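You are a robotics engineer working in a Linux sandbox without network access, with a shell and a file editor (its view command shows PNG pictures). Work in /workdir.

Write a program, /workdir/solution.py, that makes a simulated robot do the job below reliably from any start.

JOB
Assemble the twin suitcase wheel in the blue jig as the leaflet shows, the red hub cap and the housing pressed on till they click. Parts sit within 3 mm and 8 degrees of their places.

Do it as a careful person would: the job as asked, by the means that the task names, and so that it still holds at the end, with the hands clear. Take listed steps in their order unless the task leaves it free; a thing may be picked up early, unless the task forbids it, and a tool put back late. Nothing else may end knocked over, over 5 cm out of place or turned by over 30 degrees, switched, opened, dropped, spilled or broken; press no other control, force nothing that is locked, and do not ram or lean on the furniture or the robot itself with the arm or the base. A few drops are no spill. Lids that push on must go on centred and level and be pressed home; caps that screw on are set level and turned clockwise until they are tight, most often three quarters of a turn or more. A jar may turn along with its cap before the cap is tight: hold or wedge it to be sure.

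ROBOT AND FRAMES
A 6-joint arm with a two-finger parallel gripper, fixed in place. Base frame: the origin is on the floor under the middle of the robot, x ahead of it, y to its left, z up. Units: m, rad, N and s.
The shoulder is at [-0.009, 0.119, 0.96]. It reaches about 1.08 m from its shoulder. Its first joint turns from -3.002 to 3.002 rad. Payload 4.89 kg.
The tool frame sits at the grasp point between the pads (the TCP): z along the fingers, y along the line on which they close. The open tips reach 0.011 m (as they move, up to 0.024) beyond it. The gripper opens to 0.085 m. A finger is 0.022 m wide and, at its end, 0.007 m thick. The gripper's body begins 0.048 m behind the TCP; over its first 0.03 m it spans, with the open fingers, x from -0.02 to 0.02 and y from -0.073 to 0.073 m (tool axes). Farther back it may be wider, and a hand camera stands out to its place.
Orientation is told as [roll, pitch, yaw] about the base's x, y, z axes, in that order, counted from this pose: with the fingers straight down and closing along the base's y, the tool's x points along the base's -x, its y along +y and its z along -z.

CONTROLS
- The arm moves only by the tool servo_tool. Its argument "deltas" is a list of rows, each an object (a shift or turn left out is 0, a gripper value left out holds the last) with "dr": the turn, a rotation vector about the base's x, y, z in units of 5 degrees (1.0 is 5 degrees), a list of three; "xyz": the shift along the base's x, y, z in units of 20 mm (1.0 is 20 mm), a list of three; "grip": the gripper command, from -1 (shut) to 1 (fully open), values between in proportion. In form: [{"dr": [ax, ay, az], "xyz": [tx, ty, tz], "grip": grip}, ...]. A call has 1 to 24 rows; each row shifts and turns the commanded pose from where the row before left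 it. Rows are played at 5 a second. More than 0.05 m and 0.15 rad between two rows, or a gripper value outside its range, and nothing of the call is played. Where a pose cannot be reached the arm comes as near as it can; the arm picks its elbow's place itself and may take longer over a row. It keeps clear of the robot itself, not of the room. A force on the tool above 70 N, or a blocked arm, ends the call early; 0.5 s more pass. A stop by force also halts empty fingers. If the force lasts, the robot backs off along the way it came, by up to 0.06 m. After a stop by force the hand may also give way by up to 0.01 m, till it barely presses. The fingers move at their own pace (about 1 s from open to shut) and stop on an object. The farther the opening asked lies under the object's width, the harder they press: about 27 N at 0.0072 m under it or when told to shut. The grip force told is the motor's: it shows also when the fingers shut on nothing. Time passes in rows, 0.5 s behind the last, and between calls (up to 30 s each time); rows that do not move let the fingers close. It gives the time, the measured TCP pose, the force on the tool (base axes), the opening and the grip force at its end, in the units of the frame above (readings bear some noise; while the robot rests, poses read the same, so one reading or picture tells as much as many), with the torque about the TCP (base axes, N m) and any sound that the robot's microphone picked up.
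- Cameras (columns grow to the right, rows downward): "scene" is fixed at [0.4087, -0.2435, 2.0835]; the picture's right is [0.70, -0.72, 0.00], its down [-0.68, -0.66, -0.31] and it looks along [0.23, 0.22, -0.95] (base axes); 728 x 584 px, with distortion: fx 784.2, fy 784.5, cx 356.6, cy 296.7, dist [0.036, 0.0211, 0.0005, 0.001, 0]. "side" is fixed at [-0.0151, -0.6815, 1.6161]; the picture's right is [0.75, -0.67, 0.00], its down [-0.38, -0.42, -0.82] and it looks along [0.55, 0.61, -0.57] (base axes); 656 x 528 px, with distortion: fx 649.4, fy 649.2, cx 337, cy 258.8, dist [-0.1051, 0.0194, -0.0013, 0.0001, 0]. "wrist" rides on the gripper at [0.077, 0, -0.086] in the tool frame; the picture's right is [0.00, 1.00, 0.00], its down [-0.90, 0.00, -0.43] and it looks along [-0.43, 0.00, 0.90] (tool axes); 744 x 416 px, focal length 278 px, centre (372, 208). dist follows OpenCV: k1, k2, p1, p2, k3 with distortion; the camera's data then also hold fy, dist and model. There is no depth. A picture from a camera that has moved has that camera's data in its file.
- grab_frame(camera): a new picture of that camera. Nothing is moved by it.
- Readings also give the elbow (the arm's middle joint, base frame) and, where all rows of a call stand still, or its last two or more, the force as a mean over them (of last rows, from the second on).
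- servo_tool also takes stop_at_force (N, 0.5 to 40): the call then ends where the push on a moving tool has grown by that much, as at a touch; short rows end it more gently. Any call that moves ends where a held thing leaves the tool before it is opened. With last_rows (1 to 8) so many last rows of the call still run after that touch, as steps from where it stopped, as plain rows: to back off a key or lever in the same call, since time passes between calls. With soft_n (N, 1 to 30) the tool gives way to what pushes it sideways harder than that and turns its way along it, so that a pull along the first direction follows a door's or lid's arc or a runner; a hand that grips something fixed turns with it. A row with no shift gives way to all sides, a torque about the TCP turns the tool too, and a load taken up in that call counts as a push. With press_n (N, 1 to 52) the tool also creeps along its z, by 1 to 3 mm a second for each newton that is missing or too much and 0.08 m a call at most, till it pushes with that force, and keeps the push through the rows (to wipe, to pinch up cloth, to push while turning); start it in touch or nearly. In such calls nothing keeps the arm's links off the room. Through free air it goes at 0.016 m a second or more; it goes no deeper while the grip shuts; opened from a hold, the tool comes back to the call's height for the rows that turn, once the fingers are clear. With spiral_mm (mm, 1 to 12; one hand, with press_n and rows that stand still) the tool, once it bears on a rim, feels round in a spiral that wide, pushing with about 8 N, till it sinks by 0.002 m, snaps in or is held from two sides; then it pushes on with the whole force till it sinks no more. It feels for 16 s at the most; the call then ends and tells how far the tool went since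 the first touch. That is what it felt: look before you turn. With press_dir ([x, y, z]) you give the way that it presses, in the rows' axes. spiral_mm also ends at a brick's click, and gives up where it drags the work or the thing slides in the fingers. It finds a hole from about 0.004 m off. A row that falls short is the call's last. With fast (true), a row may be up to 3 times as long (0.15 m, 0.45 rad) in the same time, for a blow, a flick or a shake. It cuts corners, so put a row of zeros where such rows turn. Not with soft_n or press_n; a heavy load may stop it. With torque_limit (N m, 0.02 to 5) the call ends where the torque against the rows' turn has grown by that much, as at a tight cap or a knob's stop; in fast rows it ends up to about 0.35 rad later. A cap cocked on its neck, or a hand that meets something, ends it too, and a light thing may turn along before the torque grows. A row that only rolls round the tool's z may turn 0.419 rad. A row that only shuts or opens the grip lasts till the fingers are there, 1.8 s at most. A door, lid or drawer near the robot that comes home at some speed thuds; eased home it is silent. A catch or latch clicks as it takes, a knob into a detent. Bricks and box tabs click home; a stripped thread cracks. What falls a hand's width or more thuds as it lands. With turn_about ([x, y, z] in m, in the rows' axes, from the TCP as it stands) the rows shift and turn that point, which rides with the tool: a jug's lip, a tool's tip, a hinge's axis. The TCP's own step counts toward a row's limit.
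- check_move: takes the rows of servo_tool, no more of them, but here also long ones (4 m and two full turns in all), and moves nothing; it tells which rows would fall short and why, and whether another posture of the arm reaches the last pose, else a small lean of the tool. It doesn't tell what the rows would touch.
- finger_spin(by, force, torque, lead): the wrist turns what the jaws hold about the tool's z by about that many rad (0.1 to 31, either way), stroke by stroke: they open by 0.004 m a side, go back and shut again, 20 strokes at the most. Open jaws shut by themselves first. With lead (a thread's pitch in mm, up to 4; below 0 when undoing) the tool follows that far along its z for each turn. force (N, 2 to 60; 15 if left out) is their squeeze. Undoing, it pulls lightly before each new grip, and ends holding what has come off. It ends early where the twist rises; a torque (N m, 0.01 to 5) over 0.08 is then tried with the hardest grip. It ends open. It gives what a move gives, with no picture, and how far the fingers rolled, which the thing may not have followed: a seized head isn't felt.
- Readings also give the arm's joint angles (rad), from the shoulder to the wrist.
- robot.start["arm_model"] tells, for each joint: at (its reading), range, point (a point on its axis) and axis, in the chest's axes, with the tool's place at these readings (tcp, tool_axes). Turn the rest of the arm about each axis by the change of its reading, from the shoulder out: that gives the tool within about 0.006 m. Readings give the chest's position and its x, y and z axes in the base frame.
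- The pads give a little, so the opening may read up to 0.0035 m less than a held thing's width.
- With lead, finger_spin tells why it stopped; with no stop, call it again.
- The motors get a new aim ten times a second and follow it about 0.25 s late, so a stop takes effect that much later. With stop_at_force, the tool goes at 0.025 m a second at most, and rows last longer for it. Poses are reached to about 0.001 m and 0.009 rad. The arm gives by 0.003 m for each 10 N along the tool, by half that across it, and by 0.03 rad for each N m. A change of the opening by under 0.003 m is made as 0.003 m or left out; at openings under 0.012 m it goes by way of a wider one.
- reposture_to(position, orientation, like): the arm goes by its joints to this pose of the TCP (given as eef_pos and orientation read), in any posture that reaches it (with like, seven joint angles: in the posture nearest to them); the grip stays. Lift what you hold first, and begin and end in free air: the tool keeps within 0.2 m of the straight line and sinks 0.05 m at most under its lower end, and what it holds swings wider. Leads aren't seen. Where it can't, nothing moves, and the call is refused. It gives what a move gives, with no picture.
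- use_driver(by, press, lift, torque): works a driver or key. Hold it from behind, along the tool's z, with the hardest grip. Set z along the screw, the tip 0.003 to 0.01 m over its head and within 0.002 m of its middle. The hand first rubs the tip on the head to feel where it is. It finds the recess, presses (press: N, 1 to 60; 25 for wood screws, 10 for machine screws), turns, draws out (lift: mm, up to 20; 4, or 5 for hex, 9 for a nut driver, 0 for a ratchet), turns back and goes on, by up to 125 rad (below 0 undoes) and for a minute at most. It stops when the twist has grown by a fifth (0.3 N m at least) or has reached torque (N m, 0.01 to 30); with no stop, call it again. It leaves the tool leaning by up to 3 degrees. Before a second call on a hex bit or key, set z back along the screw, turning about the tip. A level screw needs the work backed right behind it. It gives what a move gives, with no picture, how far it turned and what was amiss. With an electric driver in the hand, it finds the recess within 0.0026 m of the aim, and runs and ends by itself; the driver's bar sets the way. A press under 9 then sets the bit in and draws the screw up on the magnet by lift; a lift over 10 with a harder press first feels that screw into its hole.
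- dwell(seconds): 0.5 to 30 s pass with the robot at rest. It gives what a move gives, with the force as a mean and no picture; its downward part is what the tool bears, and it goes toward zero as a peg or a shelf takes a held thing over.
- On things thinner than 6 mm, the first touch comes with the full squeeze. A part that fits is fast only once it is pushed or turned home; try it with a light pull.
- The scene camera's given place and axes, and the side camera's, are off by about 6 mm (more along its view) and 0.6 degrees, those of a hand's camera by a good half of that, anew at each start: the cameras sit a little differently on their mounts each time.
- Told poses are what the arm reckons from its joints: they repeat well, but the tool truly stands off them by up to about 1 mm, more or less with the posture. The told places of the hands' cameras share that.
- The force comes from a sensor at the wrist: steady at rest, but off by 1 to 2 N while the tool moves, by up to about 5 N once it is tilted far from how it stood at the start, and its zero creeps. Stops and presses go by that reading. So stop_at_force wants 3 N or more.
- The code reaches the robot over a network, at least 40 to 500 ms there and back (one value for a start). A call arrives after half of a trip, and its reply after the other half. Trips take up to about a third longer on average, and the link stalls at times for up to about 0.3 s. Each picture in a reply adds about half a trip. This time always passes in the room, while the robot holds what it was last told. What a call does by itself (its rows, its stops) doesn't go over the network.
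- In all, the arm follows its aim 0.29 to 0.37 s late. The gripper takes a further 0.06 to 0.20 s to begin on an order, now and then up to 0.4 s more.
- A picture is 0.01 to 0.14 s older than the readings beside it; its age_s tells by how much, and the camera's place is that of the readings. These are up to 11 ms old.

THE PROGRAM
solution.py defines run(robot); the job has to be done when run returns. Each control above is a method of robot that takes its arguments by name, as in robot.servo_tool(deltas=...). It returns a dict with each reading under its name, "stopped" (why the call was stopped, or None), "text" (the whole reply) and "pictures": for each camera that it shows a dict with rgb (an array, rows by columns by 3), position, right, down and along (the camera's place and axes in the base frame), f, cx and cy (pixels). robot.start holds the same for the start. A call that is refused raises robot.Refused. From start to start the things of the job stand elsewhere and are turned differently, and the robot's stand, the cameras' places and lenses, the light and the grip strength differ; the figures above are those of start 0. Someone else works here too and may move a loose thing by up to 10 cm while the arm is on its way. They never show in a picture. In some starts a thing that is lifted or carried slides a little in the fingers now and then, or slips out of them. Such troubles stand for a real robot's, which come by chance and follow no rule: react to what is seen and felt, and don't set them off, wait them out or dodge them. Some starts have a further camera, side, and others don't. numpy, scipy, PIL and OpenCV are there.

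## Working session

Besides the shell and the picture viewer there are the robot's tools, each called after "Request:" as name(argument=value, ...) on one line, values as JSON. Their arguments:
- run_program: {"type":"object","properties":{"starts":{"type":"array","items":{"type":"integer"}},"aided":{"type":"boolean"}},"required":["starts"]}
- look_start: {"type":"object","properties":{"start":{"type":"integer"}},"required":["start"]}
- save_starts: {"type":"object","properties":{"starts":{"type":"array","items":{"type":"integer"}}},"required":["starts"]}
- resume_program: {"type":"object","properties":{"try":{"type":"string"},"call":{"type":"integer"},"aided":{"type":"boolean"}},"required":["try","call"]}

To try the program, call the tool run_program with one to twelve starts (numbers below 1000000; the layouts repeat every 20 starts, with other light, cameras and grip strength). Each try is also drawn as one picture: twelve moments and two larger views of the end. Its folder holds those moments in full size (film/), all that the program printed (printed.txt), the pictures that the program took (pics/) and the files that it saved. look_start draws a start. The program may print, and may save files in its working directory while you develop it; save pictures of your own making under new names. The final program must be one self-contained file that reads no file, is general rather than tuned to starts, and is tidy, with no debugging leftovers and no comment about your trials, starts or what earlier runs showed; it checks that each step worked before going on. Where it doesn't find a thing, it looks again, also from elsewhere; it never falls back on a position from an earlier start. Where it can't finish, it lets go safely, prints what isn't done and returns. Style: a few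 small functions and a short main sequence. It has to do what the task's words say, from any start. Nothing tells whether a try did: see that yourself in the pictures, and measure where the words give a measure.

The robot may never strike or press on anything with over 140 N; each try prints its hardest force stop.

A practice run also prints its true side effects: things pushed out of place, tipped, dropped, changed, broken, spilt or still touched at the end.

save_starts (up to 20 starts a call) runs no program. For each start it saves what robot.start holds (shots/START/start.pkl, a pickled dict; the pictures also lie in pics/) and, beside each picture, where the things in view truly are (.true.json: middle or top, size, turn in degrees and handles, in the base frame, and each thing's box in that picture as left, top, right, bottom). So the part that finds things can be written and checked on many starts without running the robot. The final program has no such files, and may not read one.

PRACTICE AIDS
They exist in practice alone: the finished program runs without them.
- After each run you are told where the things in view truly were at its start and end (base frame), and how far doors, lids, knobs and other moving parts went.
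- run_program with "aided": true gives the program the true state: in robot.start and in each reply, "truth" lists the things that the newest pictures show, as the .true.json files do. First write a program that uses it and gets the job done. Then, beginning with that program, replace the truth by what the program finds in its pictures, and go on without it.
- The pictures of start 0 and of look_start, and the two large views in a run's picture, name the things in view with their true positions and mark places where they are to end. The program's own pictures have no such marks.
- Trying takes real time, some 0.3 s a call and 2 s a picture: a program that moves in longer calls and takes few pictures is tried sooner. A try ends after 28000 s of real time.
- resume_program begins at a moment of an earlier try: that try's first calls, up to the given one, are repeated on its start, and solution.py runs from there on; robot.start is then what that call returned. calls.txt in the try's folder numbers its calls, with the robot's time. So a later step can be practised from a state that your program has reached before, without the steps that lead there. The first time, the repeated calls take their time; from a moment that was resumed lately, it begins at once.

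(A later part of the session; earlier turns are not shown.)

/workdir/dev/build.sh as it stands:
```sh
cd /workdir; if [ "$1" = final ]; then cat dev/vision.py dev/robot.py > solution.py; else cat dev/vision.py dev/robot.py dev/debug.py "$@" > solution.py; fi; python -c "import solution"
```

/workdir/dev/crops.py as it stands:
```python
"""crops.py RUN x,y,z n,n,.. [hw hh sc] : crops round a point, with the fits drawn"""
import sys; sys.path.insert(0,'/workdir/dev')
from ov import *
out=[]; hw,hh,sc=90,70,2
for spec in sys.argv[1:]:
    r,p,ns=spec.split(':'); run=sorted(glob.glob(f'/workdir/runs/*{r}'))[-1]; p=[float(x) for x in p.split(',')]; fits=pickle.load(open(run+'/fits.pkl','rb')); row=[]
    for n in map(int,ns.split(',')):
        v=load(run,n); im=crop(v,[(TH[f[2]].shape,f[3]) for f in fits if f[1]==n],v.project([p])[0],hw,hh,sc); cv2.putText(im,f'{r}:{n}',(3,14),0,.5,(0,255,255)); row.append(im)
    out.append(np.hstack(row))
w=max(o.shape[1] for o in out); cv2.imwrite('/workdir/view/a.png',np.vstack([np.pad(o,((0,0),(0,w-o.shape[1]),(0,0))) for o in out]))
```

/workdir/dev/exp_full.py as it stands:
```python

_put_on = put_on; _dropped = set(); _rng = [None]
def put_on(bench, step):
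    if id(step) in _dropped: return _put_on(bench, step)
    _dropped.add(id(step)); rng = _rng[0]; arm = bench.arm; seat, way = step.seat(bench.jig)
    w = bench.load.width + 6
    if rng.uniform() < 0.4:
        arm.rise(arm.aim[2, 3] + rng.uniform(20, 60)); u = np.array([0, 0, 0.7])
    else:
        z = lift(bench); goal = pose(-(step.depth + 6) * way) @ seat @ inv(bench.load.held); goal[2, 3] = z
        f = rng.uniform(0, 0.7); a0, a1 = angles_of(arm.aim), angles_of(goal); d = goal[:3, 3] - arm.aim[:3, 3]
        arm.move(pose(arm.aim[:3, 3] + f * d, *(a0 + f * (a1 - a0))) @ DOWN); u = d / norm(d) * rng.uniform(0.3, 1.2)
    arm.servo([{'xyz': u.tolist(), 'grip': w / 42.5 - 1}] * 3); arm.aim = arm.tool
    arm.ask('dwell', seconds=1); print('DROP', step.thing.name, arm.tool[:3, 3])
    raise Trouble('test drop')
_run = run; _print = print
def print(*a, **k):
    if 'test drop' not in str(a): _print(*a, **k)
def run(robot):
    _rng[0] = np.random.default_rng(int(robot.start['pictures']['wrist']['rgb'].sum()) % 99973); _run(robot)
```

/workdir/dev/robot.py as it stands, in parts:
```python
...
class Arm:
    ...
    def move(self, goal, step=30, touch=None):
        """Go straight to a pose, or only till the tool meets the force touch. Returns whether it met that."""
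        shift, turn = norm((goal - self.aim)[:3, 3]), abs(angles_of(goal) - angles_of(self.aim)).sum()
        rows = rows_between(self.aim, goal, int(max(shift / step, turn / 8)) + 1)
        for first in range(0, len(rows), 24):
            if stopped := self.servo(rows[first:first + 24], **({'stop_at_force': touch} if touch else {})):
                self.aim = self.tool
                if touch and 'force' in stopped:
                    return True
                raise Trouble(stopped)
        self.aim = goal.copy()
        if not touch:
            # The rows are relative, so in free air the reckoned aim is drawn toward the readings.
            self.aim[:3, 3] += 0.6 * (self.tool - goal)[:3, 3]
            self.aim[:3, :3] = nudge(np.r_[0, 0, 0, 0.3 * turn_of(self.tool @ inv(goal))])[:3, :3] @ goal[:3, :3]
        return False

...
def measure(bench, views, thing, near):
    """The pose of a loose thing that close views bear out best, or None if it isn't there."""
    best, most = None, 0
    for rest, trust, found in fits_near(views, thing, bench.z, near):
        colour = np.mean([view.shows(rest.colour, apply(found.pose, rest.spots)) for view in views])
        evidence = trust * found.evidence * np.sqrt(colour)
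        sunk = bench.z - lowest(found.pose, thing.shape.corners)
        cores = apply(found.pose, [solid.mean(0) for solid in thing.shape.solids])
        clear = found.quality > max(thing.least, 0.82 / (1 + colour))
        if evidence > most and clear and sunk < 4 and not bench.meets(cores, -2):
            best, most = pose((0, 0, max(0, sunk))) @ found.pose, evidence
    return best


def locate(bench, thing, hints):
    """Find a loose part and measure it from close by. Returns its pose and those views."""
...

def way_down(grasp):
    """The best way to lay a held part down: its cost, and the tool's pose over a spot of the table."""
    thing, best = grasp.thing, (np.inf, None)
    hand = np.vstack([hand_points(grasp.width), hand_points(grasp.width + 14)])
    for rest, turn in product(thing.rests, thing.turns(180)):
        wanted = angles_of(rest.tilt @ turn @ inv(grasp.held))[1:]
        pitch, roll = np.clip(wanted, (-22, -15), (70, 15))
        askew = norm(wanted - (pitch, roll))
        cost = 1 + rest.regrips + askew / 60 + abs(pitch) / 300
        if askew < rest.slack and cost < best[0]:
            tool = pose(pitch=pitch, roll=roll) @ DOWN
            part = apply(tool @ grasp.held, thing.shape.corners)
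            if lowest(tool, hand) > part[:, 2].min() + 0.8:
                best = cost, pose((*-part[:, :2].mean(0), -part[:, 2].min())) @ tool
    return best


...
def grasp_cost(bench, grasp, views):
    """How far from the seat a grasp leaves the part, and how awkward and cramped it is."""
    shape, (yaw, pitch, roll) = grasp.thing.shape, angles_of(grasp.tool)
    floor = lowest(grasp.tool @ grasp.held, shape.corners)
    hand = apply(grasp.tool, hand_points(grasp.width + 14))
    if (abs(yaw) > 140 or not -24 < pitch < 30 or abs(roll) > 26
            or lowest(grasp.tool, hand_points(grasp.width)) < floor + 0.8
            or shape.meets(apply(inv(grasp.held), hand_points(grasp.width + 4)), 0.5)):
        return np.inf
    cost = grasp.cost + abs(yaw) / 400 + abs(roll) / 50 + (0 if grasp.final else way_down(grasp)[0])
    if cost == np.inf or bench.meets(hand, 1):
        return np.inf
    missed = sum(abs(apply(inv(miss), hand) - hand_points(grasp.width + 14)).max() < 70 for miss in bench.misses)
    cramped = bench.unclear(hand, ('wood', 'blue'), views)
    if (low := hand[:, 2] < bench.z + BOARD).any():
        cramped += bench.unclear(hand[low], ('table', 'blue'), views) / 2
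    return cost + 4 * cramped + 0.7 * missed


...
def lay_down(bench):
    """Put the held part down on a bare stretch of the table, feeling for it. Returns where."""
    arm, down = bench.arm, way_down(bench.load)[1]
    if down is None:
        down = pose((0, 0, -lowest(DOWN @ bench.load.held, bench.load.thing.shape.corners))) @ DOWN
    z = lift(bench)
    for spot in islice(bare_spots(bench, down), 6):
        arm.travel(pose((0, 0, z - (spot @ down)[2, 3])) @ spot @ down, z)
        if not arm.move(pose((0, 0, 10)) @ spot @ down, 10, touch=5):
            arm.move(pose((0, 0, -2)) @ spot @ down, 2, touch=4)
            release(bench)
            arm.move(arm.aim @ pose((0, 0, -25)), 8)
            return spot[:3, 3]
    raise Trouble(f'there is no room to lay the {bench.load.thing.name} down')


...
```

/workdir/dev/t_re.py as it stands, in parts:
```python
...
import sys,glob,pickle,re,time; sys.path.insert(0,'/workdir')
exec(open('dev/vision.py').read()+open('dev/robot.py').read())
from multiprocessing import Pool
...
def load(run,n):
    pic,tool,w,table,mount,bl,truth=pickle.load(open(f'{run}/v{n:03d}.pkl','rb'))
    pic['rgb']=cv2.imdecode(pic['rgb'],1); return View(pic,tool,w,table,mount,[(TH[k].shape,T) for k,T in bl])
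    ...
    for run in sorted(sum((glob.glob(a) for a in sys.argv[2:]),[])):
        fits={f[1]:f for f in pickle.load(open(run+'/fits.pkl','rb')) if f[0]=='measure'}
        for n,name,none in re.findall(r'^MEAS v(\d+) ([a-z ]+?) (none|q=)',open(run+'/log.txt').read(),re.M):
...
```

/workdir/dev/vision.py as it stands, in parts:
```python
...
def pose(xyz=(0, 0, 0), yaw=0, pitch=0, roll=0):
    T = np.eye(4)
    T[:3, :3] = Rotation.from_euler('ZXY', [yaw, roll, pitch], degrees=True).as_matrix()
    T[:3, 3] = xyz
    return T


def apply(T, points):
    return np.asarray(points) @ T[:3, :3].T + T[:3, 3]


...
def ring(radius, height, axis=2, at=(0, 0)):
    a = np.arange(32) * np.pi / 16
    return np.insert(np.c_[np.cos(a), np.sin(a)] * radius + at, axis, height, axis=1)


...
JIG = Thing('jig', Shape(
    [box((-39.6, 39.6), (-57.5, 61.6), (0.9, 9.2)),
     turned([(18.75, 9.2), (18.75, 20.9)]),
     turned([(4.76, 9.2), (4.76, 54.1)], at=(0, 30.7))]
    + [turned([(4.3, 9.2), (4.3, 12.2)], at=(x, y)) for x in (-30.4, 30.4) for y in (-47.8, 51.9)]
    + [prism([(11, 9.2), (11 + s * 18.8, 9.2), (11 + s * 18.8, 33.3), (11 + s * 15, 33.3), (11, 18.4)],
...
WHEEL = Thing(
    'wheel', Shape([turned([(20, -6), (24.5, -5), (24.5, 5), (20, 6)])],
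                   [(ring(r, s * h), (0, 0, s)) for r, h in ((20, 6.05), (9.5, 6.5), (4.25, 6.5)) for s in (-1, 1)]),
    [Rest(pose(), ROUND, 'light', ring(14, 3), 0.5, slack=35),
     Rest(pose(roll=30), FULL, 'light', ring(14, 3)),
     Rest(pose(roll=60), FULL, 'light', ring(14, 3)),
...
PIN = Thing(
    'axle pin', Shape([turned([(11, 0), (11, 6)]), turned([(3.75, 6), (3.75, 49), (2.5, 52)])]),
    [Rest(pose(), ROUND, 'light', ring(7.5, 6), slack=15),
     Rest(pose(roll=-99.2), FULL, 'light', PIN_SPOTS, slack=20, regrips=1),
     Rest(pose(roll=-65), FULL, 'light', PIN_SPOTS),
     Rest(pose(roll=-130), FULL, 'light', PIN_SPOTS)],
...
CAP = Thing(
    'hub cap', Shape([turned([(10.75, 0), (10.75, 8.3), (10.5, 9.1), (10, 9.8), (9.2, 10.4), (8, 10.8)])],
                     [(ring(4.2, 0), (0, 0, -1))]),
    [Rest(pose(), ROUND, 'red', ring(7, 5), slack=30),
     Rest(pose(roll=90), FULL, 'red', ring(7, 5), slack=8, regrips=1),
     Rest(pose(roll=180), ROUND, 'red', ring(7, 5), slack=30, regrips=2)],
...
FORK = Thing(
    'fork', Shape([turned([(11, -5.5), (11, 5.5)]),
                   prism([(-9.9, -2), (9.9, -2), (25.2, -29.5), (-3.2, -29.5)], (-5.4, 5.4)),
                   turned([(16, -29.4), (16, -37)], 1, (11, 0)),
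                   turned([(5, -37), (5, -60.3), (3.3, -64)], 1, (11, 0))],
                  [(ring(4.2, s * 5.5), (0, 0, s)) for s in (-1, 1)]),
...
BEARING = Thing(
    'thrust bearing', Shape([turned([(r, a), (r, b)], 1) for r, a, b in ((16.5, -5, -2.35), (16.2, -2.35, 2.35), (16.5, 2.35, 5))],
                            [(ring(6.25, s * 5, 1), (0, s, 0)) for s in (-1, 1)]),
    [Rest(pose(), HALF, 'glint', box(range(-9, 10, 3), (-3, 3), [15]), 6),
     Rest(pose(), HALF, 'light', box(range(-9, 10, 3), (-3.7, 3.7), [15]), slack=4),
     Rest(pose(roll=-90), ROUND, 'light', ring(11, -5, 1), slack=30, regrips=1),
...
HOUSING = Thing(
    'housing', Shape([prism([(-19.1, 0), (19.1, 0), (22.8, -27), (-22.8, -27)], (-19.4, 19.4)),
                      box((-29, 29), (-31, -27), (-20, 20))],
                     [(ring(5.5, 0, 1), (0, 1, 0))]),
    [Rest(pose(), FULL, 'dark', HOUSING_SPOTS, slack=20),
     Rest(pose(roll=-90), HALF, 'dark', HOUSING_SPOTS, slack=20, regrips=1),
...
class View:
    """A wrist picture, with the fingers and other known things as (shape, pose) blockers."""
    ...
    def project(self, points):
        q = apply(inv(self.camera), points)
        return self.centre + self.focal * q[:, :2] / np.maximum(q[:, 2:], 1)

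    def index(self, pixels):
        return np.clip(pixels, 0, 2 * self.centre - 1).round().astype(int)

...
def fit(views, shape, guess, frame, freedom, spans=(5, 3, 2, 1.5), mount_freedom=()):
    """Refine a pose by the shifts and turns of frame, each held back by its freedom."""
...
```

```bash
cd /workdir && F='mv #\|FIT is_on\|look_from\|release\|chk '; c() { grep -v "$F" | cut -c1-170 | sed 's/  */ /g; s/ t=[0-9.]*//; s/stop_at_force/saf/; s/ F=[^w]*w=/ w=/'; }; echo 165; awk '/^DROP hub/{p=1} /^DROP hous/{p=0} p' runs/026_start165/log.txt | grep "^MEAS\|^PLAN\|left the tool'\|pick {'grip': 0\|DROP\|^short" | sed -n 12,34p | c; echo 162;  awk '/^DROP hub/{p=1} /^short/{p=0} p' runs/026_start162/log.txt | grep "^MEAS\|^PLAN\|left the tool'\|pick {'grip': 0\|lay_down {'stop_at_force': 4" | sed -n 10,52p | c
```

```text
165
MEAS v124 thrust bearing q=0.76 c=[682.8 -46.7 763.4] ypr=[11. -0. 0.] low=6.4 26s
PLAN [-79. 0. 0.] w 33 cost 0.38 final 0s
 do #577 pick {'grip': 0} p=[683.5 -51.6 781.9] a=[-79.4 -0.1 -0. ] w=33.3 
 do #579 lift p=[683.2 -51.6 869.8] a=[-79.4 -0.2 0. ] w=0.0 ['stopped in row 5: the held thing left the tool']
MEAS v136 thrust bearing q=0.69 c=[696.4 -17.8 758.3] ypr=[-83. -83. -89.] low=12.5 20s
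PLAN [ 0. -20. 0.] w 33 cost 1.69 down 1.25 [-0. 70. 0.] off 0.40 4s
 do #625 pick {'grip': 0} p=[691.5 -18. 780.5] a=[ -0. -20.1 -0.1] w=33.5 
 do #631 lay_down {'saf': 5} p=[571.5 199.9 788.9] a=[40. 70. -0.1] w=0.0 ['stopped in row 9: the held thing left the tool']
MEAS v152 thrust bearing q=0.67 c=[575.6 202.5 746.2] ypr=[-32. -32. -90.] low=0.7 12s
PLAN [-60. -20. 0.] w 33 cost 1.85 down 1.23 [-0. 70. 0.] off 0.40 3s
 do #687 pick {'grip': 0} p=[572.9 206.3 768.2] a=[-59.9 -19.9 0.1] w=34.0 
MEAS v156 thrust bearing q=0.78 c=[552.5 284.4 757.6] ypr=[-89. 0. 0.] low=0.6 5s
PLAN [ 1. -0. 0.] w 33 cost 0.00 final 0s
 do #715 pick {'grip': 0} p=[557. 284.7 775.8] a=[0.8 0.1 0.1] w=33.3 
 do #716 lift p=[557.5 284.8 791. ] a=[0.8 0.1 0.1] w=0.0 ['stopped in row 4: the held thing left the tool']
MEAS v172 thrust bearing q=0.66 c=[577.5 283.6 746.2] ypr=[-91. -91. -90.] low=0.7 22s
PLAN [ 60. -20. -0.] w 33 cost 1.85 down 1.23 [-0. 70. -0.] off 0.40 4s
 do #771 pick {'grip': 0} p=[574.5 280. 768.2] a=[ 60.1 -20.1 0.1] w=34.0 
MEAS v176 thrust bearing q=0.78 c=[551.6 210.5 757.9] ypr=[-50. 0. -0.] low=0.9 8s
PLAN [40. 0. 0.] w 33 cost 0.17 final 0s
 do #799 pick {'grip': 0} p=[555. 213.8 776.2] a=[39.6 -0.1 0.2] w=33.3 
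 do #801 lift p=[555. 213.8 870.5] a=[39.6 -0.1 0.2] w=0.0 ['stopped in row 6: the held thing left the tool']
MEAS v192 thrust bearing none near [946.2 121.7 759.2] best q=0.41
162
 do #625 lay_down p=[649.8 109.6 870.1] a=[-61.9 24.4 0.1] w=0.0 ['heard: thud', 'stopped in row 18: the held thing left the tool']
MEAS v158 hub cap q=0.83 c=[610.5 111.2 752.1] ypr=[ 69. 179. 83.] low=0.0 21s
PLAN [-23. 0. 0.] w 21.5 cost 1.97 down 1.69 [-0. 70. -0.] off 0.15 1s
 do #668 pick {'grip': 0} p=[608.1 111.9 773.8] a=[-22.6 -0.1 0.2] w=21.5 
 do #675 lay_down {'saf': 4} p=[605.1 189.7 761.2] a=[-90.1 70. 0.3] w=21.5 ['stopped in row 7: FS']
MEAS v162 hub cap q=0.97 c=[607. 202.5 746.4] ypr=[-180. -180. -0.] low=0.0 10s
PLAN [ 0. -0. 0.] w 21.5 cost 3.06 down 3.00 [-0. 0. 0.] off 0.02 3s
 do #698 pick {'grip': 0} p=[606.7 202.5 767.1] a=[ 0.2 -0.2 0.4] w=20.3 
 do #704 lay_down {'saf': 4} p=[604.7 210.4 767. ] a=[39.8 -0.2 0.4] w=20.3 ['stopped in row 7: FS']
MEAS v166 hub cap q=0.97 c=[604.8 210.8 746.4] ypr=[-180. -180. 0.] low=0.0 5s
PLAN [ 90. -20. -0.] w 21.5 cost 3.10 down 2.23 [ 0. 70. 0.] off 0.57 2s
 do #724 pick {'grip': 0} p=[604.8 200.1 768.8] a=[ 90. -19.8 0. ] w=21.1 
 do #732 lay_down {'saf': 4} p=[606.2 185.9 761.4] a=[-89.9 70. -0.1] w=20.7 ['stopped in row 7: FS']
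MEAS v170 hub cap q=0.70 c=[605.2 206.4 752.2] ypr=[180. 180. 85.] low=0.2 7s
PLAN [ 89. -20. 0.] w 21.5 cost 1.85 down 1.31 [-0. 70. 0.] off 0.28 1s
 do #755 pick {'grip': 0} p=[604.8 192.5 769.7] a=[ 89. -20. 0.1] w=21.5 
 do #762 lay_down {'saf': 4} p=[619.1 196.1 762.3] a=[40. 69.7 -0.1] w=21.5 ['stopped in row 7: FS']
MEAS v174 hub cap q=0.99 c=[604.3 184.7 746.5] ypr=[-180. -180. 0.] low=0.2 6s
PLAN [ 90. -20. -0.] w 21.5 cost 3.07 down 2.23 [-0. 70. 0.] off 0.57 1s
 do #783 pick {'grip': 0} p=[604.1 173.5 768.5] a=[ 90.1 -19.9 -0.1] w=20.3 
 do #791 lay_down {'saf': 4} p=[605.4 186.2 761.7] a=[-89.9 70. -0.2] w=20.3 
MEAS v186 hub cap q=0.69 c=[604.6 207.3 752.9] ypr=[ 178. -179. 90.] low=1.1 13s
PLAN [ 89. -20. -0.] w 21.5 cost 1.77 down 1.23 [-0. 70. 0.] off 0.28 1s
 do #837 pick {'grip': 0} p=[604. 192.3 769.8] a=[ 88.6 -20.2 0.1] w=21.1 
 do #842 lay_down p=[606.8 192.8 868.8] a=[-83.3 24.3 -0.3] w=0.0 ['heard: thud', 'stopped in row 4: the held thing left the tool']
MEAS v202 hub cap q=0.85 c=[607.7 118.3 752.2] ypr=[ 89. 179. 80.] low=0.0 8s
PLAN [-2. -0. 0.] w 21.5 cost 2.01 down 1.73 [ 0. 70. -0.] off 0.10 0s
 do #900 pick {'grip': 0} p=[604. 118.5 772.6] a=[-1.9 -0. 0.2] w=21.8 
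 do #907 lay_down {'saf': 4} p=[630.5 166.7 761.3] a=[-90.1 69.9 -0. ] w=21.8 ['stopped in row 7: FS']
MEAS v206 hub cap q=0.98 c=[633.8 179.5 746.4] ypr=[-180. -180. -0.] low=0.0 6s
PLAN [ 60. -20. -0.] w 21.5 cost 3.03 down 2.23 [-0. 70. 0.] off 0.57 3s
 do #929 pick {'grip': 0} p=[627.8 169.9 768.3] a=[ 60.1 -20. 0.1] w=21.8 
 do #937 lay_down {'saf': 4} p=[630.2 161.9 762.1] a=[-90.1 69.9 0.3] w=21.8 ['stopped in row 7: FS']
MEAS v210 hub cap q=0.78 c=[630.3 185.3 752.1] ypr=[168. 13. 90.] low=0.3 7s
PLAN [-89. -20. 0.] w 21.5 cost 1.74 down 1.23 [ 0. 70. -0.] off 0.28 0s
 do #959 pick {'grip': 0} p=[630.2 198.9 768.7] a=[-89.5 -20.1 0.1] w=21.5 
 do #965 lay_down {'saf': 4} p=[630.2 210.9 773.9] a=[-90. 0.3 0.1] w=21.5 ['stopped in row 7: FS']
MEAS v214 hub cap q=0.75 c=[627.6 205.3 752.7] ypr=[180. 180. 88.] low=0.8 5s
PLAN [ 89. -20. 0.] w 21.5 cost 1.81 down 1.27 [ 0. 70. 0.] off 0.28 1s
 do #986 pick {'grip': 0} p=[628. 191.7 770. ] a=[ 89. -19.8 0.2] w=21.5 
 do #993 lay_down {'saf': 4} p=[618.4 197.1 761.4] a=[40. 69.7 -0. ] w=21.5 ['stopped in row 7: FS']
MEAS v218 hub cap q=0.98 c=[604.5 185.5 746.7] ypr=[-180. -180. -0.] low=0.3 6s
PLAN [-90. -20. 0.] w 21.5 cost 3.07 down 2.23 [-0. 70. -0.] off 0.57 2s
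```

```bash
cd /workdir && sed -i 's/^out=\[\]; hw,hh,sc=90,70,2/import os; out=[]; hw,hh,sc=eval(os.environ.get("S","90,70,2"))/' dev/crops.py && S=30,28,6 python dev/crops.py 162:605.2,206.4,752:168,169,170,171 162:607.7,118.3,752:200,201,202,203 162:630.3,185.3,752:208,209,210,211
```

```text
(no output)
```

View /workdir/view/a.png

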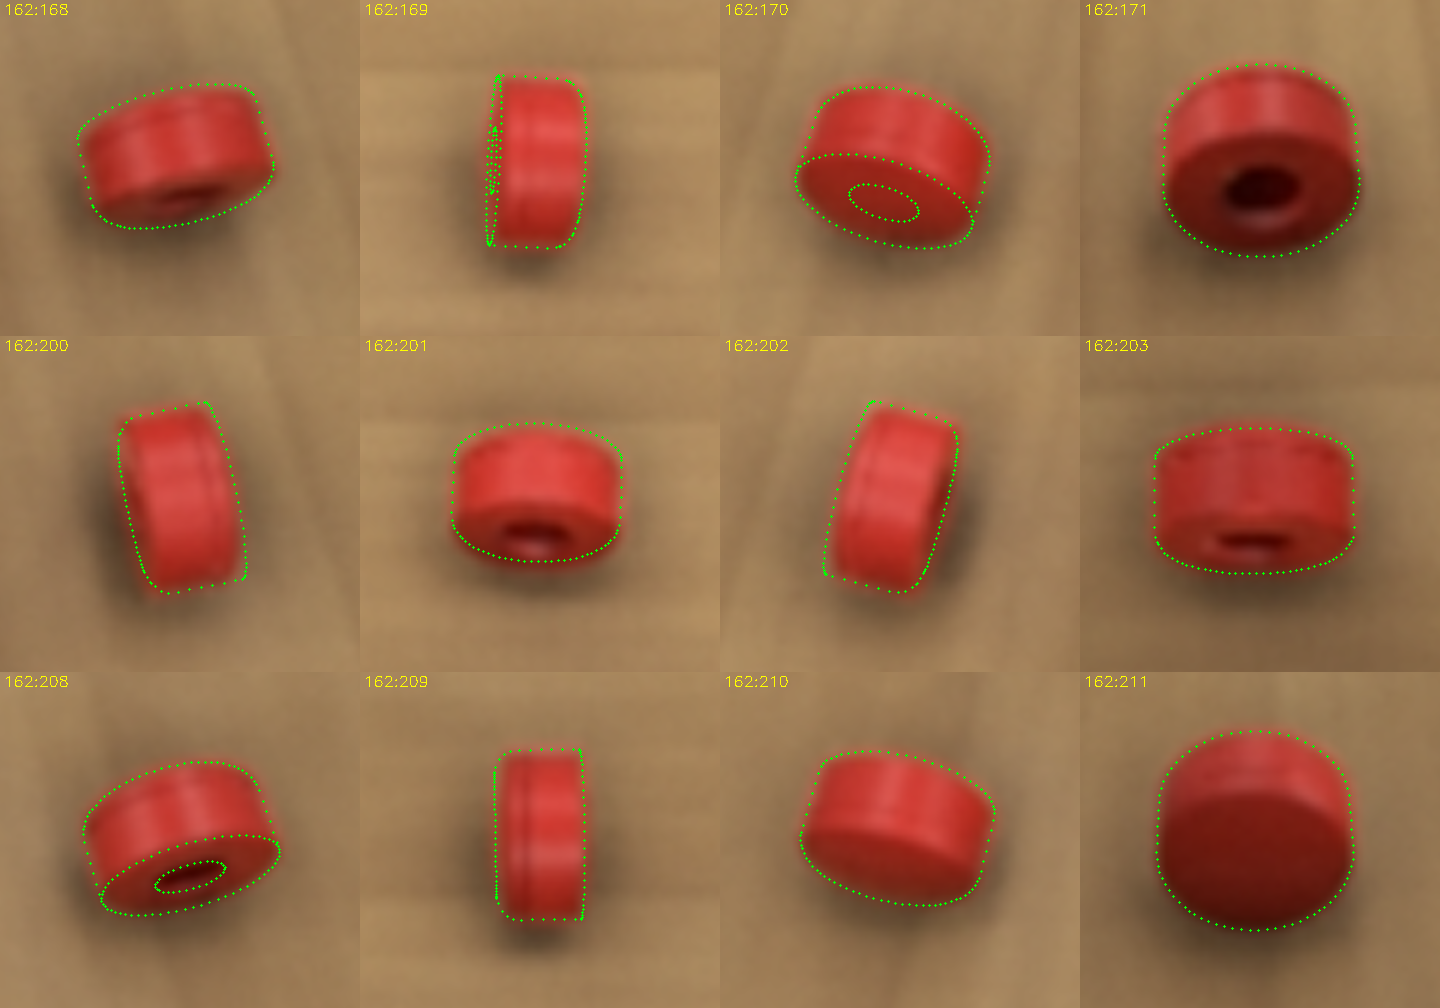

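```bash
cd /workdir && cat > dev/t_cap.py <<'EOF'
import sys,glob,pickle,re,time; sys.path.insert(0,'/workdir')
exec(open('dev/vision.py').read()+open('dev/robot.py').read())
np.set_printoptions(precision=2,suppress=True,linewidth=200)
TH={t.name:t for t in (JIG,PIN,WHEEL,FORK,CAP,BEARING,HOUSING)}
def load(run,n):
    pic,tool,w,table,mount,bl,truth=pickle.load(open(f'{run}/v{n:03d}.pkl','rb'))
    pic['rgb']=cv2.imdecode(pic['rgb'],1); return View(pic,tool,w,table,mount,[(TH[k].shape,T) for k,T in bl])
FLIP=pose((0,0,10.8),roll=180)
def hole(vs,T):
    out=[]
    for v in vs:
        e=apply(inv(T),v.camera[:3,3]); s=-e[2]/norm(e)
        if s>0.1:
            g=lambda P:v.image[v.index(v.project(apply(T,P)))[:,1],v.index(v.project(apply(T,P)))[:,0],0]
            out.append(f'{s:.2f}:{g(ring(1.5,0)).mean()/np.median(g(ring(7.5,0))):.2f}')
    return out
for run in sorted(glob.glob('runs/02[0156]_*')):
    fits={f[1]:f for f in pickle.load(open(run+'/fits.pkl','rb')) if f[0]=='measure'}
    for n in re.findall(r'^MEAS v(\d+) hub cap q=',open(run+'/log.txt').read(),re.M):
        n=int(n); T=fits[n][3]
        if abs(T[2,2])>0.7 or fits[n][4]<0.55: continue
        vs=[load(run,k) for k in (n-2,n-1,n)]; o=[]
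        for G in (T,T@FLIP):
            f=fit(vs,CAP.shape,G,G@pose((0,0,5)),(10,10,10,15,15,0),(4,3,2,2,1.5)); o.append(f'q{f.quality:.2f} ev{f.evidence:4.0f} {hole(vs,f.pose)}'.ljust(48))
        print(run[-3:],n,*o)
EOF
python dev/t_cap.py
```

```text
120 114 q0.81 ev 187 ['0.51:1.01', '0.47:1.00']          q0.92 ev 177 []                                 
120 122 q0.96 ev 207 []                                  q0.80 ev 177 ['0.50:1.01', '0.47:1.01']         
122 76 q0.91 ev 216 ['0.30:0.93']                       q0.81 ev 134 ['0.39:1.00']                      
122 80 q0.81 ev 164 ['0.44:1.02']                       q0.85 ev 160 ['0.23:0.93']                      
136 64 q0.88 ev 228 ['0.30:0.91']                       q0.78 ev 119 ['0.32:1.02']                      
152 144 q0.98 ev 228 []                                  q0.78 ev 136 ['0.43:0.99', '0.48:1.01']         
153 189 q0.95 ev 200 []                                  q0.80 ev 149 ['0.48:1.01', '0.45:1.00']         
155 173 q0.97 ev 218 []                                  q0.81 ev 189 ['0.49:1.01', '0.47:1.00']         
160 112 q0.98 ev 228 []                                  q0.78 ev 139 ['0.40:1.02', '0.39:0.99']         
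161 136 q0.96 ev 210 []                                  q0.79 ev 172 ['0.48:1.02', '0.47:1.01']         
162 158 q0.80 ev 101 []                                  q0.83 ev 175 ['0.37:0.87', '0.24:0.88']         
162 170 q0.69 ev  83 ['0.44:1.01']                       q0.68 ev  65 ['0.26:0.89']                      
162 186 q0.67 ev  75 ['0.41:1.01']                       q0.71 ev  80 ['0.30:0.89']                      
162 202 q0.84 ev 122 []                                  q0.76 ev 149 ['0.39:0.89']                      
162 210 q0.76 ev 105 ['0.36:0.83']                       q0.68 ev  67 ['0.34:1.02']                      
162 214 q0.75 ev 119 ['0.42:1.01']                       q0.68 ev  68 ['0.27:0.89']                      
164 120 q0.94 ev 197 []                                  q0.81 ev 161 ['0.51:1.02', '0.46:1.01']         
164 124 q1.00 ev 250 []                                  q0.77 ev 155 ['0.33:1.01', '0.60:1.00', '0.30:0.99']
164 128 q0.97 ev 223 []                                  q0.78 ev 162 ['0.33:1.01', '0.60:1.00', '0.30:0.99']
164 140 q0.98 ev 231 []                                  q0.77 ev 151 ['0.31:1.00', '0.58:1.00', '0.26:1.00']
165 112 q0.96 ev 207 []                                  q0.78 ev 139 ['0.47:1.02', '0.43:1.01']         
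```

```bash
cd /workdir && sed -i 's/g(ring(1.5,0)).mean()/g(turned([(1,0),(2.5,0)])).min()/; s/if s>0.1/if s>0.15/' dev/t_cap.py && python dev/t_cap.py | sed 's/ev *[0-9]* //g; s/  */ /g'; F='mv #\|FIT is_on\|look_from\|release\|chk '; c() { grep -v "$F" | cut -c1-170 | sed 's/  */ /g; s/ t=[0-9.]*//; s/stop_at_force/saf/; s/ F=[^w]*w=/ w=/'; }; awk '/^DROP hub/{p=1} /^short/{p=0} p' runs/026_start164/log.txt | grep "^MEAS\|^PLAN\|left the tool'\|lay_down {'stop_at_force': 4" | c
```

```text
120 114 q0.81 ['0.51:0.97', '0.47:0.97'] q0.92 [] 
120 122 q0.96 [] q0.80 ['0.50:0.98', '0.47:0.98'] 
122 76 q0.91 ['0.30:0.91'] q0.81 ['0.39:0.96'] 
122 80 q0.81 ['0.44:1.00'] q0.85 ['0.23:0.88'] 
136 64 q0.88 ['0.30:0.82'] q0.78 ['0.32:1.00'] 
152 144 q0.98 [] q0.78 ['0.43:0.96', '0.48:0.98'] 
153 189 q0.95 [] q0.80 ['0.48:0.98', '0.45:0.97'] 
155 173 q0.97 [] q0.81 ['0.49:0.98', '0.47:0.96'] 
160 112 q0.98 [] q0.78 ['0.40:0.99', '0.39:0.97'] 
161 136 q0.96 [] q0.79 ['0.48:0.97', '0.47:0.96'] 
162 158 q0.80 [] q0.83 ['0.37:0.82', '0.24:0.84'] 
162 170 q0.69 ['0.44:0.97'] q0.68 ['0.26:0.86'] 
162 186 q0.67 ['0.41:0.98'] q0.71 ['0.30:0.87'] 
162 202 q0.84 [] q0.76 ['0.39:0.85'] 
162 210 q0.76 ['0.36:0.78'] q0.68 ['0.34:0.98'] 
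162 214 q0.75 ['0.42:0.97'] q0.68 ['0.27:0.87'] 
164 120 q0.94 [] q0.81 ['0.51:0.97', '0.46:0.97'] 
164 124 q1.00 [] q0.77 ['0.33:0.99', '0.60:0.97', '0.30:0.95']
164 128 q0.97 [] q0.78 ['0.33:0.98', '0.60:0.98', '0.30:0.96']
164 140 q0.98 [] q0.77 ['0.31:0.97', '0.58:0.96', '0.26:0.98']
165 112 q0.96 [] q0.78 ['0.47:0.99', '0.43:0.97'] 
MEAS v112 hub cap q=0.91 c=[783.5 25.1 747.1] ypr=[-180. 180. -0.] low=0.0 7s
PLAN [ 0. -0. 0.] w 21.5 cost 3.53 down 3.00 [-0. -0. 0.] off 0.17 1s
 do #519 lay_down {'saf': 4} p=[682.8 129.8 767.1] a=[-65. 0.1 0.3] w=22.0 ['stopped in row 7: FS']
MEAS v116 hub cap q=0.95 c=[680.2 135.2 747.1] ypr=[ 180. -180. -0.] low=0.0 4s
PLAN [ -0. -20. 0.] w 21.5 cost 2.88 down 2.23 [-0. 70. -0.] off 0.57 1s
 do #550 lay_down {'saf': 4} p=[649.9 128.5 763.5] a=[40.1 70. -0.5] w=20.5 ['stopped in row 7: FS']
MEAS v120 hub cap q=0.93 c=[633. 113.5 753. ] ypr=[-49. 1. 85.] low=0.0 5s
PLAN [ 41. -20. 0.] w 21.5 cost 1.60 down 1.22 [-0. 65. 0.] off 0.28 1s
 do #577 lay_down {'saf': 4} p=[619.6 110.7 770.2] a=[ -0.1 -21.7 -0.3] w=22.0 ['stopped in row 7: FS']
MEAS v124 hub cap q=1.00 c=[634.1 110.2 752.8] ypr=[-90. -0. 87.] low=0.0 7s
PLAN [ -0. -20. -0.] w 21.5 cost 1.54 down 1.22 [-0. 67. 0.] off 0.28 1s
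 do #603 lay_down {'saf': 4} p=[618.8 111.2 769.9] a=[ -0.2 -21.9 -0.2] w=22.0 ['stopped in row 7: FS']
MEAS v128 hub cap q=0.99 c=[634. 111.1 752.8] ypr=[-90. -0. 87.] low=0.0 4s
PLAN [ -1. -20. -0.] w 21.5 cost 1.54 down 1.22 [-0. 67. 0.] off 0.28 0s
 do #631 lay_down {'saf': 4} p=[619.2 111.2 770.1] a=[ 0.2 -22.1 0.3] w=22.0 ['stopped in row 7: FS']
MEAS v140 hub cap q=1.00 c=[633.8 111.4 752.8] ypr=[-90. 0. 86.] low=0.0 22s
PLAN [ 1. -20. 0.] w 21.5 cost 1.54 down 1.22 [-0. 66. -0.] off 0.28 1s
 do #683 lay_down {'saf': 4} p=[567.5 121.8 762.8] a=[39.7 66. -0.1] w=22.0 ['stopped in row 7: FS']
MEAS v144 hub cap q=1.00 c=[554. 110.5 747.7] ypr=[ 0. -0. -0.] low=0.4 11s
PLAN [-15. -0. 0.] w 21.5 cost 0.07 final 0s
```

```bash
cd /workdir && python - <<'EOF'
p='/workdir/dev/robot.py'; s=open(p).read()
def rep(a,b):
    global s
    assert s.count(a)==1,(s.count(a),a); s=s.replace(a,b)
rep('''            best, most = pose((0, 0, max(0, sunk))) @ found.pose, evidence
    return best
''','''            best, most = pose((0, 0, max(0, sunk))) @ found.pose, evidence
    if thing is CAP and most and abs(best[2, 2]) < 0.7:
        return min(best, best @ pose((0, 0, 10.8), roll=180), key=lambda T: hole_shade(views, T))
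    return best
''')
rep('''def way_down(grasp):
''','''def way_down(grasp, gap=1):
''')
rep("cost = 1 + rest.regrips + askew","cost = 1 + 1.5 * rest.regrips + askew")
rep("part[:, 2].min() + 0.8:","part[:, 2].min() + gap:")
rep("way_down(bench.load)[1]","way_down(bench.load, gap=-1)[1]")
open(p,'w').write(s)
p='/workdir/dev/vision.py'; s=open(p).read()
s+='''

def hole_shade(views, T):
    """How light the cap's hole looks beside its rim. Its outline alone doesn't tell which end is open."""
    shades = []
    for view in views:
        eye = apply(inv(T), view.camera[:3, 3])
        if eye[2] < -0.15 * norm(eye):
            hole, rim = (view.index(view.project(apply(T, ring(radius, 0)))).T for radius in (1.5, 7.5))
            shades.append(view.image[hole[1], hole[0], 0].mean() / np.median(view.image[rim[1], rim[0], 0]))
    return min(shades, default=0.96)
'''
open(p,'w').write(s)
EOF
python dev/t_re.py cap 'runs/02[56]_*' 'runs/021_*' | cut -c1-100
```

```text
120:114 hub cap was q=0.80 now q=0.46 d=24.0 [130.  -0. -86.]
121:101 hub cap was q=0.47 now q=0.00 d=-1.0 
121:119 hub cap was q=0.47 now q=0.00 d=-1.0 
121:136 hub cap was q=0.41 now q=0.00 d=-1.0 
121:154 hub cap was q=0.41 now q=0.00 d=-1.0 
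121:172 hub cap was q=0.43 now q=0.00 d=-1.0 
122:80 hub cap was q=0.84 now q=0.51 d=24.0 [ -1.   1. -85.]
162:158 hub cap was q=0.83 now q=0.76 d=24.0 [-111.    1.  -83.]
162:170 hub cap was q=0.70 now q=0.46 d=24.0 [ -0.   0. -85.]
162:186 hub cap was q=0.69 now q=0.45 d=24.0 [ -2.  -1. -90.]
162:202 hub cap was q=0.85 now q=0.74 d=24.0 [-91.   1. -80.]
162:214 hub cap was q=0.75 now q=0.54 d=24.0 [ -0.   0. -88.]
79 cases, mean time 4.747689168664474
```

```bash
cd /workdir && python - <<'EOF'
p='/workdir/dev/robot.py'; s=open(p).read()
def rep(a,b):
    global s
    assert s.count(a)==1,(s.count(a),a); s=s.replace(a,b)
rep('''    cost = grasp.cost + abs(yaw) / 400 + abs(roll) / 50 + (0 if grasp.final else way_down(grasp)[0])
''','''    cost = grasp.cost + abs(yaw) / 400 + abs(roll) / 50
    cost += np.clip(yaw / 150, 0, 0.4) if grasp.final else way_down(grasp)[0]
''')
open(p,'w').write(s)
EOF
python dev/t_tips.py 'runs/023_*' | sed 's/ heel[0-9]*:[0-9.]* / /g'; sh dev/build.sh dev/exp_full.py
```

```text
141  pin13:0.90@-30 fork27:1.06@-82 heel46:0.64  cap53:0.71 ring61:1.06@-82 ring73:2.23@0* ring77:1.05@41 sing84:1.42@-110
142  pin13:1.08@-30 fork27:1.31@-96  cap41:0.68 ring49:1.17@-96 sing56:1.23@-107
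143  pin13:1.04@-45 fork27:1.55@-75  cap41:0.82 ring49:1.19@-76 sing56:1.05@-78
144  pin13:0.93 fork27:1.44@-90 heel34:1.11@-15  cap53:0.71 ring61:1.26@-90 sing68:1.41@-106 sing80:1.66@-105
145  pin13:0.82 fork27:1.13@-79  cap41:0.72@-45 ring49:0.98@-79 sing56:0.98@-62
146  pin13:0.93 fork27:1.44@-117  cap41:0.75  cap53:0.89 ring61:1.47@-117 ring73:2.15@32* ring85:2.49@60* ring97:2.49@60* ring108:2.53@60* ring119:2.53@60* ring130:2.53@60* ring133:1.05@-91 sing140:0.97@-70
147  pin13:1.11@-15 heel20:0.72@-45 fork27:1.30@-91  cap41:0.79  cap53:0.75@-15 ring61:1.19@-91 sing68:1.08@-88
148  pin13:0.96 heel20:0.79@-45 fork27:1.33@-105  cap41:0.75@-15 ring49:1.33@-105 sing56:0.98@-63 sing68:1.29@-102
```

Request:
run_program(starts=[166,167,168,169,170,171])

```text
start 166: the program ran to its end; ended at 1733 s after 933 calls; force stops 0; side effects: none; picture: runs/027_start166/film.png
truly, at the start (base frame, m): axle pin middle [0.684, 0.187, 0.766], turned 143.0 degrees; suitcase wheel middle [0.512, 0.13, 0.746], turned -83.0 degrees; suitcase wheel middle [0.761, 0.125, 0.746], turned -138.0 degrees; wheel fork middle [0.747, -0.188, 0.768], turned -27.0 degrees; thrust bearing middle [0.677, -0.146, 0.763], turned -27.0 degrees; hub cap middle [0.795, 0.27, 0.746], turned 134.0 degrees; wheel housing middle [0.554, -0.099, 0.76], turned 20.0 degrees; roll of webbing middle [0.54, 0.505, 0.75], turned -90.0 degrees; packet of rings middle [0.665, 0.5, 0.75], turned 4.0 degrees
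truly, at the end (base frame, m): axle pin middle [0.67, 0.06, 0.782], turned 77.0 degrees; suitcase wheel middle [0.67, 0.061, 0.769], turned 176.0 degrees; suitcase wheel middle [0.67, 0.06, 0.794], turned -101.0 degrees; wheel fork middle [0.678, 0.034, 0.781], turned 0.0 degrees; thrust bearing middle [0.681, 0.018, 0.781], turned -180.0 degrees; hub cap middle [0.67, 0.061, 0.807], turned 46.0 degrees; wheel housing middle [0.681, -0.003, 0.781], turned 0.0 degrees; fork rest middle [0.712, -0.165, 0.751], turned -117.0 degrees; leaflet middle [0.975, 0.096, 0.873], turned -100.0 degrees
truly, parts that move: stapler arm turns from 0 (shut) to 9 (open) degrees: -0 at the start, -0 to -0 on the way, -0 at the end; white card box inner wall turns from 90 (shut) to 0 (open) degrees: -0 at the start, -0 to -0 on the way, -0 at the end; white card box wall top turns from 90 (shut) to 0 (open) degrees: -0 at the start, -0 to -0 on the way, -0 at the end; white card box right front ear turns from 90 (shut) to 0 (open) degrees: -0 at the start, -0 to -0 on the way, -0 at the end; white card box left front ear turns from 90 (shut) to 0 (open) degrees: -0 at the start, -0 to -0 on the way, -0 at the end
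Trying again: the axle pin has moved or was missed
Trying again: the wheel has moved or was missed
Trying again: stopped in row 6: the held thing left the tool; the commanded pose is now the measured one
Trying again: stopped in row 4: the held thing left the tool; the commanded pose is now the measured one

start 167: the program ran to its end; ended at 1699 s after 869 calls; force stops 0; side effects: none; picture: runs/027_start167/film.png
truly, at the start (base frame, m): axle pin middle [0.795, 0.031, 0.766], turned 110.0 degrees; suitcase wheel middle [0.751, 0.247, 0.746], turned -58.0 degrees; suitcase wheel middle [0.494, 0.107, 0.746], turned -10.0 degrees; wheel fork middle [0.735, -0.089, 0.768], turned -1.0 degrees; thrust bearing middle [0.654, -0.082, 0.763], turned -1.0 degrees; hub cap middle [0.6, -0.212, 0.746], turned 16.0 degrees; wheel housing middle [0.539, -0.117, 0.76], turned 2.0 degrees; fork rest middle [0.694, -0.083, 0.751], turned -91.0 degrees
truly, at the end (base frame, m): axle pin middle [0.67, 0.111, 0.782], turned -142.0 degrees; suitcase wheel middle [0.67, 0.111, 0.769], turned -148.0 degrees; suitcase wheel middle [0.67, 0.111, 0.794], turned -158.0 degrees; wheel fork middle [0.678, 0.084, 0.781], turned 0.0 degrees; thrust bearing middle [0.681, 0.069, 0.781], turned 109.0 degrees; hub cap middle [0.67, 0.111, 0.807], turned 58.0 degrees; wheel housing middle [0.681, 0.048, 0.781], turned 0.0 degrees; fork rest middle [0.694, -0.084, 0.751], turned -92.0 degrees; leaflet middle [0.967, 0.202, 0.873], turned -95.0 degrees
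truly, parts that move: stapler arm turns from 0 (shut) to 9 (open) degrees: -0 at the start, -0 to -0 on the way, -0 at the end
Trying again: the housing has moved or was missed

start 168: the program ran to its end; ended at 1295 s after 498 calls; force stops 0; side effects: none; picture: runs/027_start168/film.png
truly, at the start (base frame, m): axle pin middle [0.799, -0.059, 0.766], turned 102.0 degrees; suitcase wheel middle [0.667, 0.097, 0.746], turned 117.0 degrees; suitcase wheel middle [0.714, -0.14, 0.746], turned 142.0 degrees; wheel fork middle [0.784, -0.286, 0.768], turned -15.0 degrees; thrust bearing middle [0.706, -0.26, 0.763], turned -15.0 degrees; hub cap middle [0.488, -0.187, 0.746], turned -166.0 degrees; wheel housing middle [0.569, -0.107, 0.76], turned 28.0 degrees
truly, at the end (base frame, m): axle pin middle [0.67, -0.04, 0.782], turned -117.0 degrees; suitcase wheel middle [0.667, 0.097, 0.746], turned 117.0 degrees; suitcase wheel middle [0.67, -0.04, 0.768], turned 49.0 degrees; wheel fork middle [0.177, -0.063, 0.061], turned -142.0 degrees; thrust bearing middle [0.706, -0.26, 0.763], turned -15.0 degrees; hub cap middle [0.488, -0.187, 0.746], turned -166.0 degrees; wheel housing middle [0.569, -0.107, 0.76], turned 28.0 degrees; packet of rings middle [0.665, 0.4, 0.75], turned 4.0 degrees; roll of webbing middle [0.54, 0.405, 0.75], turned -90.0 degrees; leaflet middle [0.952, -0.001, 0.873], turned -91.0 degrees; fork rest middle [0.745, -0.271, 0.751], turned -105.0 degrees; white card box inner wall middle [0.635, 0.539, 0.741], turned to -0.0 degrees (shut 90.0, open 0.0)
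truly, parts that move: stapler arm turns from 0 (shut) to 9 (open) degrees: -0 at the start, -0 to -0 on the way, -0 at the end; white card box inner wall turns from 90 (shut) to 0 (open) degrees: -0 at the start, -0 to -0 on the way, -0 at the end; white card box wall top turns from 90 (shut) to 0 (open) degrees: -0 at the start, -0 to -0 on the way, -0 at the end; white card box front wall turns from 90 (shut) to 0 (open) degrees: -0 at the start, -0 to -0 on the way, -0 at the end; white card box left front ear turns from 90 (shut) to 0 (open) degrees: -0 at the start, -0 to -0 on the way, -0 at the end
Trying again: stopped in row 1: the held thing left the tool; the commanded pose is now the measured one
Not done: the fork was not found. Still to put on: fork, wheel, hub cap, thrust bearing, housing

start 169: the program crashed; ended at 882 s after 501 calls; force stops 0; side effects: none; picture: runs/027_start169/film.png
truly, at the start (base frame, m): axle pin middle [0.541, 0.076, 0.766], turned 102.0 degrees; suitcase wheel middle [0.68, 0.184, 0.746], turned -57.0 degrees; suitcase wheel middle [0.522, 0.136, 0.746], turned 93.0 degrees; wheel fork middle [0.771, -0.173, 0.768], turned -17.0 degrees; thrust bearing middle [0.695, -0.144, 0.763], turned -17.0 degrees; hub cap middle [0.589, 0.022, 0.746], turned 105.0 degrees; wheel housing middle [0.542, -0.103, 0.76], turned -32.0 degrees; roll of webbing middle [0.54, 0.505, 0.75], turned -90.0 degrees; packet of rings middle [0.665, 0.5, 0.75], turned 4.0 degrees
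truly, at the end (base frame, m): axle pin middle [0.67, 0.06, 0.782], turned -125.0 degrees; suitcase wheel middle [0.67, 0.06, 0.794], turned -29.0 degrees; suitcase wheel middle [0.671, 0.06, 0.768], turned 3.0 degrees; wheel fork middle [0.678, 0.033, 0.781], turned 0.0 degrees; thrust bearing middle [0.695, -0.144, 0.763], turned -17.0 degrees; hub cap middle [0.533, 0.056, 0.751], turned -161.0 degrees; wheel housing middle [0.542, -0.103, 0.76], turned -32.0 degrees; fork rest middle [0.733, -0.156, 0.751], turned -107.0 degrees
truly, parts that move: white card box inner wall turns from 90 (shut) to 0 (open) degrees: -0 at the start, -0 to -0 on the way, -0 at the end; white card box wall top turns from 90 (shut) to 0 (open) degrees: -0 at the start, -0 to -0 on the way, -0 at the end; stapler arm turns from 0 (shut) to 9 (open) degrees: -0 at the start, -0 to -0 on the way, -0 at the end
Traceback (most recent call last):
  File "solution.py", line 1183, in run
    _rng[0] = np.random.default_rng(int(robot.start['pictures']['wrist']['rgb'].sum()) % 99973); _run(robot)
                                                                                                 ~~~~^^^^^^^
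  File "solution.py", line 1073, in run
    assemble(bench)
    ~~~~~~~~^^^^^^^
  File "solution.py", line 1058, in assemble
    do_step(bench, STEPS[steps_done(bench)], again)
    ~~~~~~~^^^^^^^^^^^^^^^^^^^^^^^^^^^^^^^^^^^^^^^^
  File "solution.py", line 1038, in do_step
    fetch(bench, step.thing)
    ~~~~~^^^^^^^^^^^^^^^^^^^
  File "solution.py", line 941, in fetch
    pick(bench, plan_grasp(bench, thing, *locate(bench, thing, hints)))
                                          ~~~~~~^^^^^^^^^^^^^^^^^^^^^
  File "solution.py", line 750, in locate
    if (T := measure(bench, views, thing, place)) is not None:
             ~~~~~~~^^^^^^^^^^^^^^^^^^^^^^^^^^^^
  File "solution.py", line 1141, in measure
    q = _qs[tuple(T[:2, 3].round(6))]
        ~~~^^^^^^^^^^^^^^^^^^^^^^^^^^
KeyError: (np.float64(531.087476), np.float64(60.148164))

start 170: the program ran to its end; ended at 1852 s after 1022 calls; force stops 0; side effects: none; picture: runs/027_start170/film.png
truly, at the start (base frame, m): axle pin middle [0.732, 0.082, 0.766], turned 47.0 degrees; suitcase wheel middle [0.871, -0.04, 0.746], turned 157.0 degrees; suitcase wheel middle [0.824, 0.075, 0.746], turned 79.0 degrees; wheel fork middle [0.865, -0.277, 0.768], turned -13.0 degrees; thrust bearing middle [0.787, -0.254, 0.763], turned -13.0 degrees; hub cap middle [0.694, -0.146, 0.746], turned -122.0 degrees; wheel housing middle [0.661, -0.233, 0.76], turned 20.0 degrees; roll of webbing middle [0.64, 0.405, 0.75], turned -90.0 degrees; packet of rings middle [0.765, 0.4, 0.75], turned 4.0 degrees
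truly, at the end (base frame, m): axle pin middle [0.77, -0.04, 0.782], turned -40.0 degrees; suitcase wheel middle [0.77, -0.04, 0.794], turned -113.0 degrees; suitcase wheel middle [0.77, -0.04, 0.768], turned -40.0 degrees; wheel fork middle [0.778, -0.066, 0.781], turned 0.0 degrees; thrust bearing middle [0.781, -0.082, 0.781], turned 1.0 degrees; hub cap middle [0.77, -0.04, 0.807], turned 173.0 degrees; wheel housing middle [0.781, -0.103, 0.781], turned 0.0 degrees; fork rest middle [0.825, -0.263, 0.751], turned -103.0 degrees; leaflet middle [1.075, -0.126, 0.873], turned -90.0 degrees
truly, parts that move: white card box inner wall turns from 90 (shut) to 0 (open) degrees: -0 at the start, -0 to -0 on the way, -0 at the end; white card box wall top turns from 90 (shut) to 0 (open) degrees: -0 at the start, -0 to -0 on the way, -0 at the end; white card box left front ear turns from 90 (shut) to 0 (open) degrees: -0 at the start, -0 to -0 on the way, -0 at the end; white card box front wall turns from 90 (shut) to 0 (open) degrees: -0 at the start, -0 to -0 on the way, -0 at the end; stapler arm turns from 0 (shut) to 9 (open) degrees: -0 at the start, -0 to -0 on the way, -0 at the end
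Trying again: the wheel has moved or was missed
Trying again: stopped in row 6: the held thing left the tool; the commanded pose is now the measured one
Trying again: stopped in row 5: the held thing left the tool; the commanded pose is now the measured one
Trying again: stopped in row 10: the held thing left the tool; the commanded pose is now the measured one
Trying again: stopped in row 3: the held thing left the tool; the commanded pose is now the measured one

start 171: the program ran to its end; ended at 1067 s after 547 calls; force stops 0; side effects: sw cap on the floor; picture: runs/027_start171/film.png
truly, at the start (base frame, m): axle pin middle [0.841, 0.014, 0.766], turned 133.0 degrees; suitcase wheel middle [0.616, -0.137, 0.746], turned 173.0 degrees; suitcase wheel middle [0.616, 0.071, 0.746], turned 37.0 degrees; wheel fork middle [0.818, -0.221, 0.768], turned -21.0 degrees; thrust bearing middle [0.744, -0.187, 0.763], turned -21.0 degrees; hub cap middle [0.559, -0.27, 0.746], turned -126.0 degrees; wheel housing middle [0.527, -0.103, 0.76], turned -1.0 degrees; roll of webbing middle [0.59, 0.455, 0.75], turned -90.0 degrees; packet of rings middle [0.715, 0.45, 0.75], turned 4.0 degrees
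truly, at the end (base frame, m): 
Trying again: stopped in row 5: the held thing left the tool; the commanded pose is now the measured one
Trying again: stopped in row 3: the held thing left the tool; the commanded pose is now the measured one
Not done: the hub cap was not found. Still to put on: hub cap, thrust bearing, housing
```

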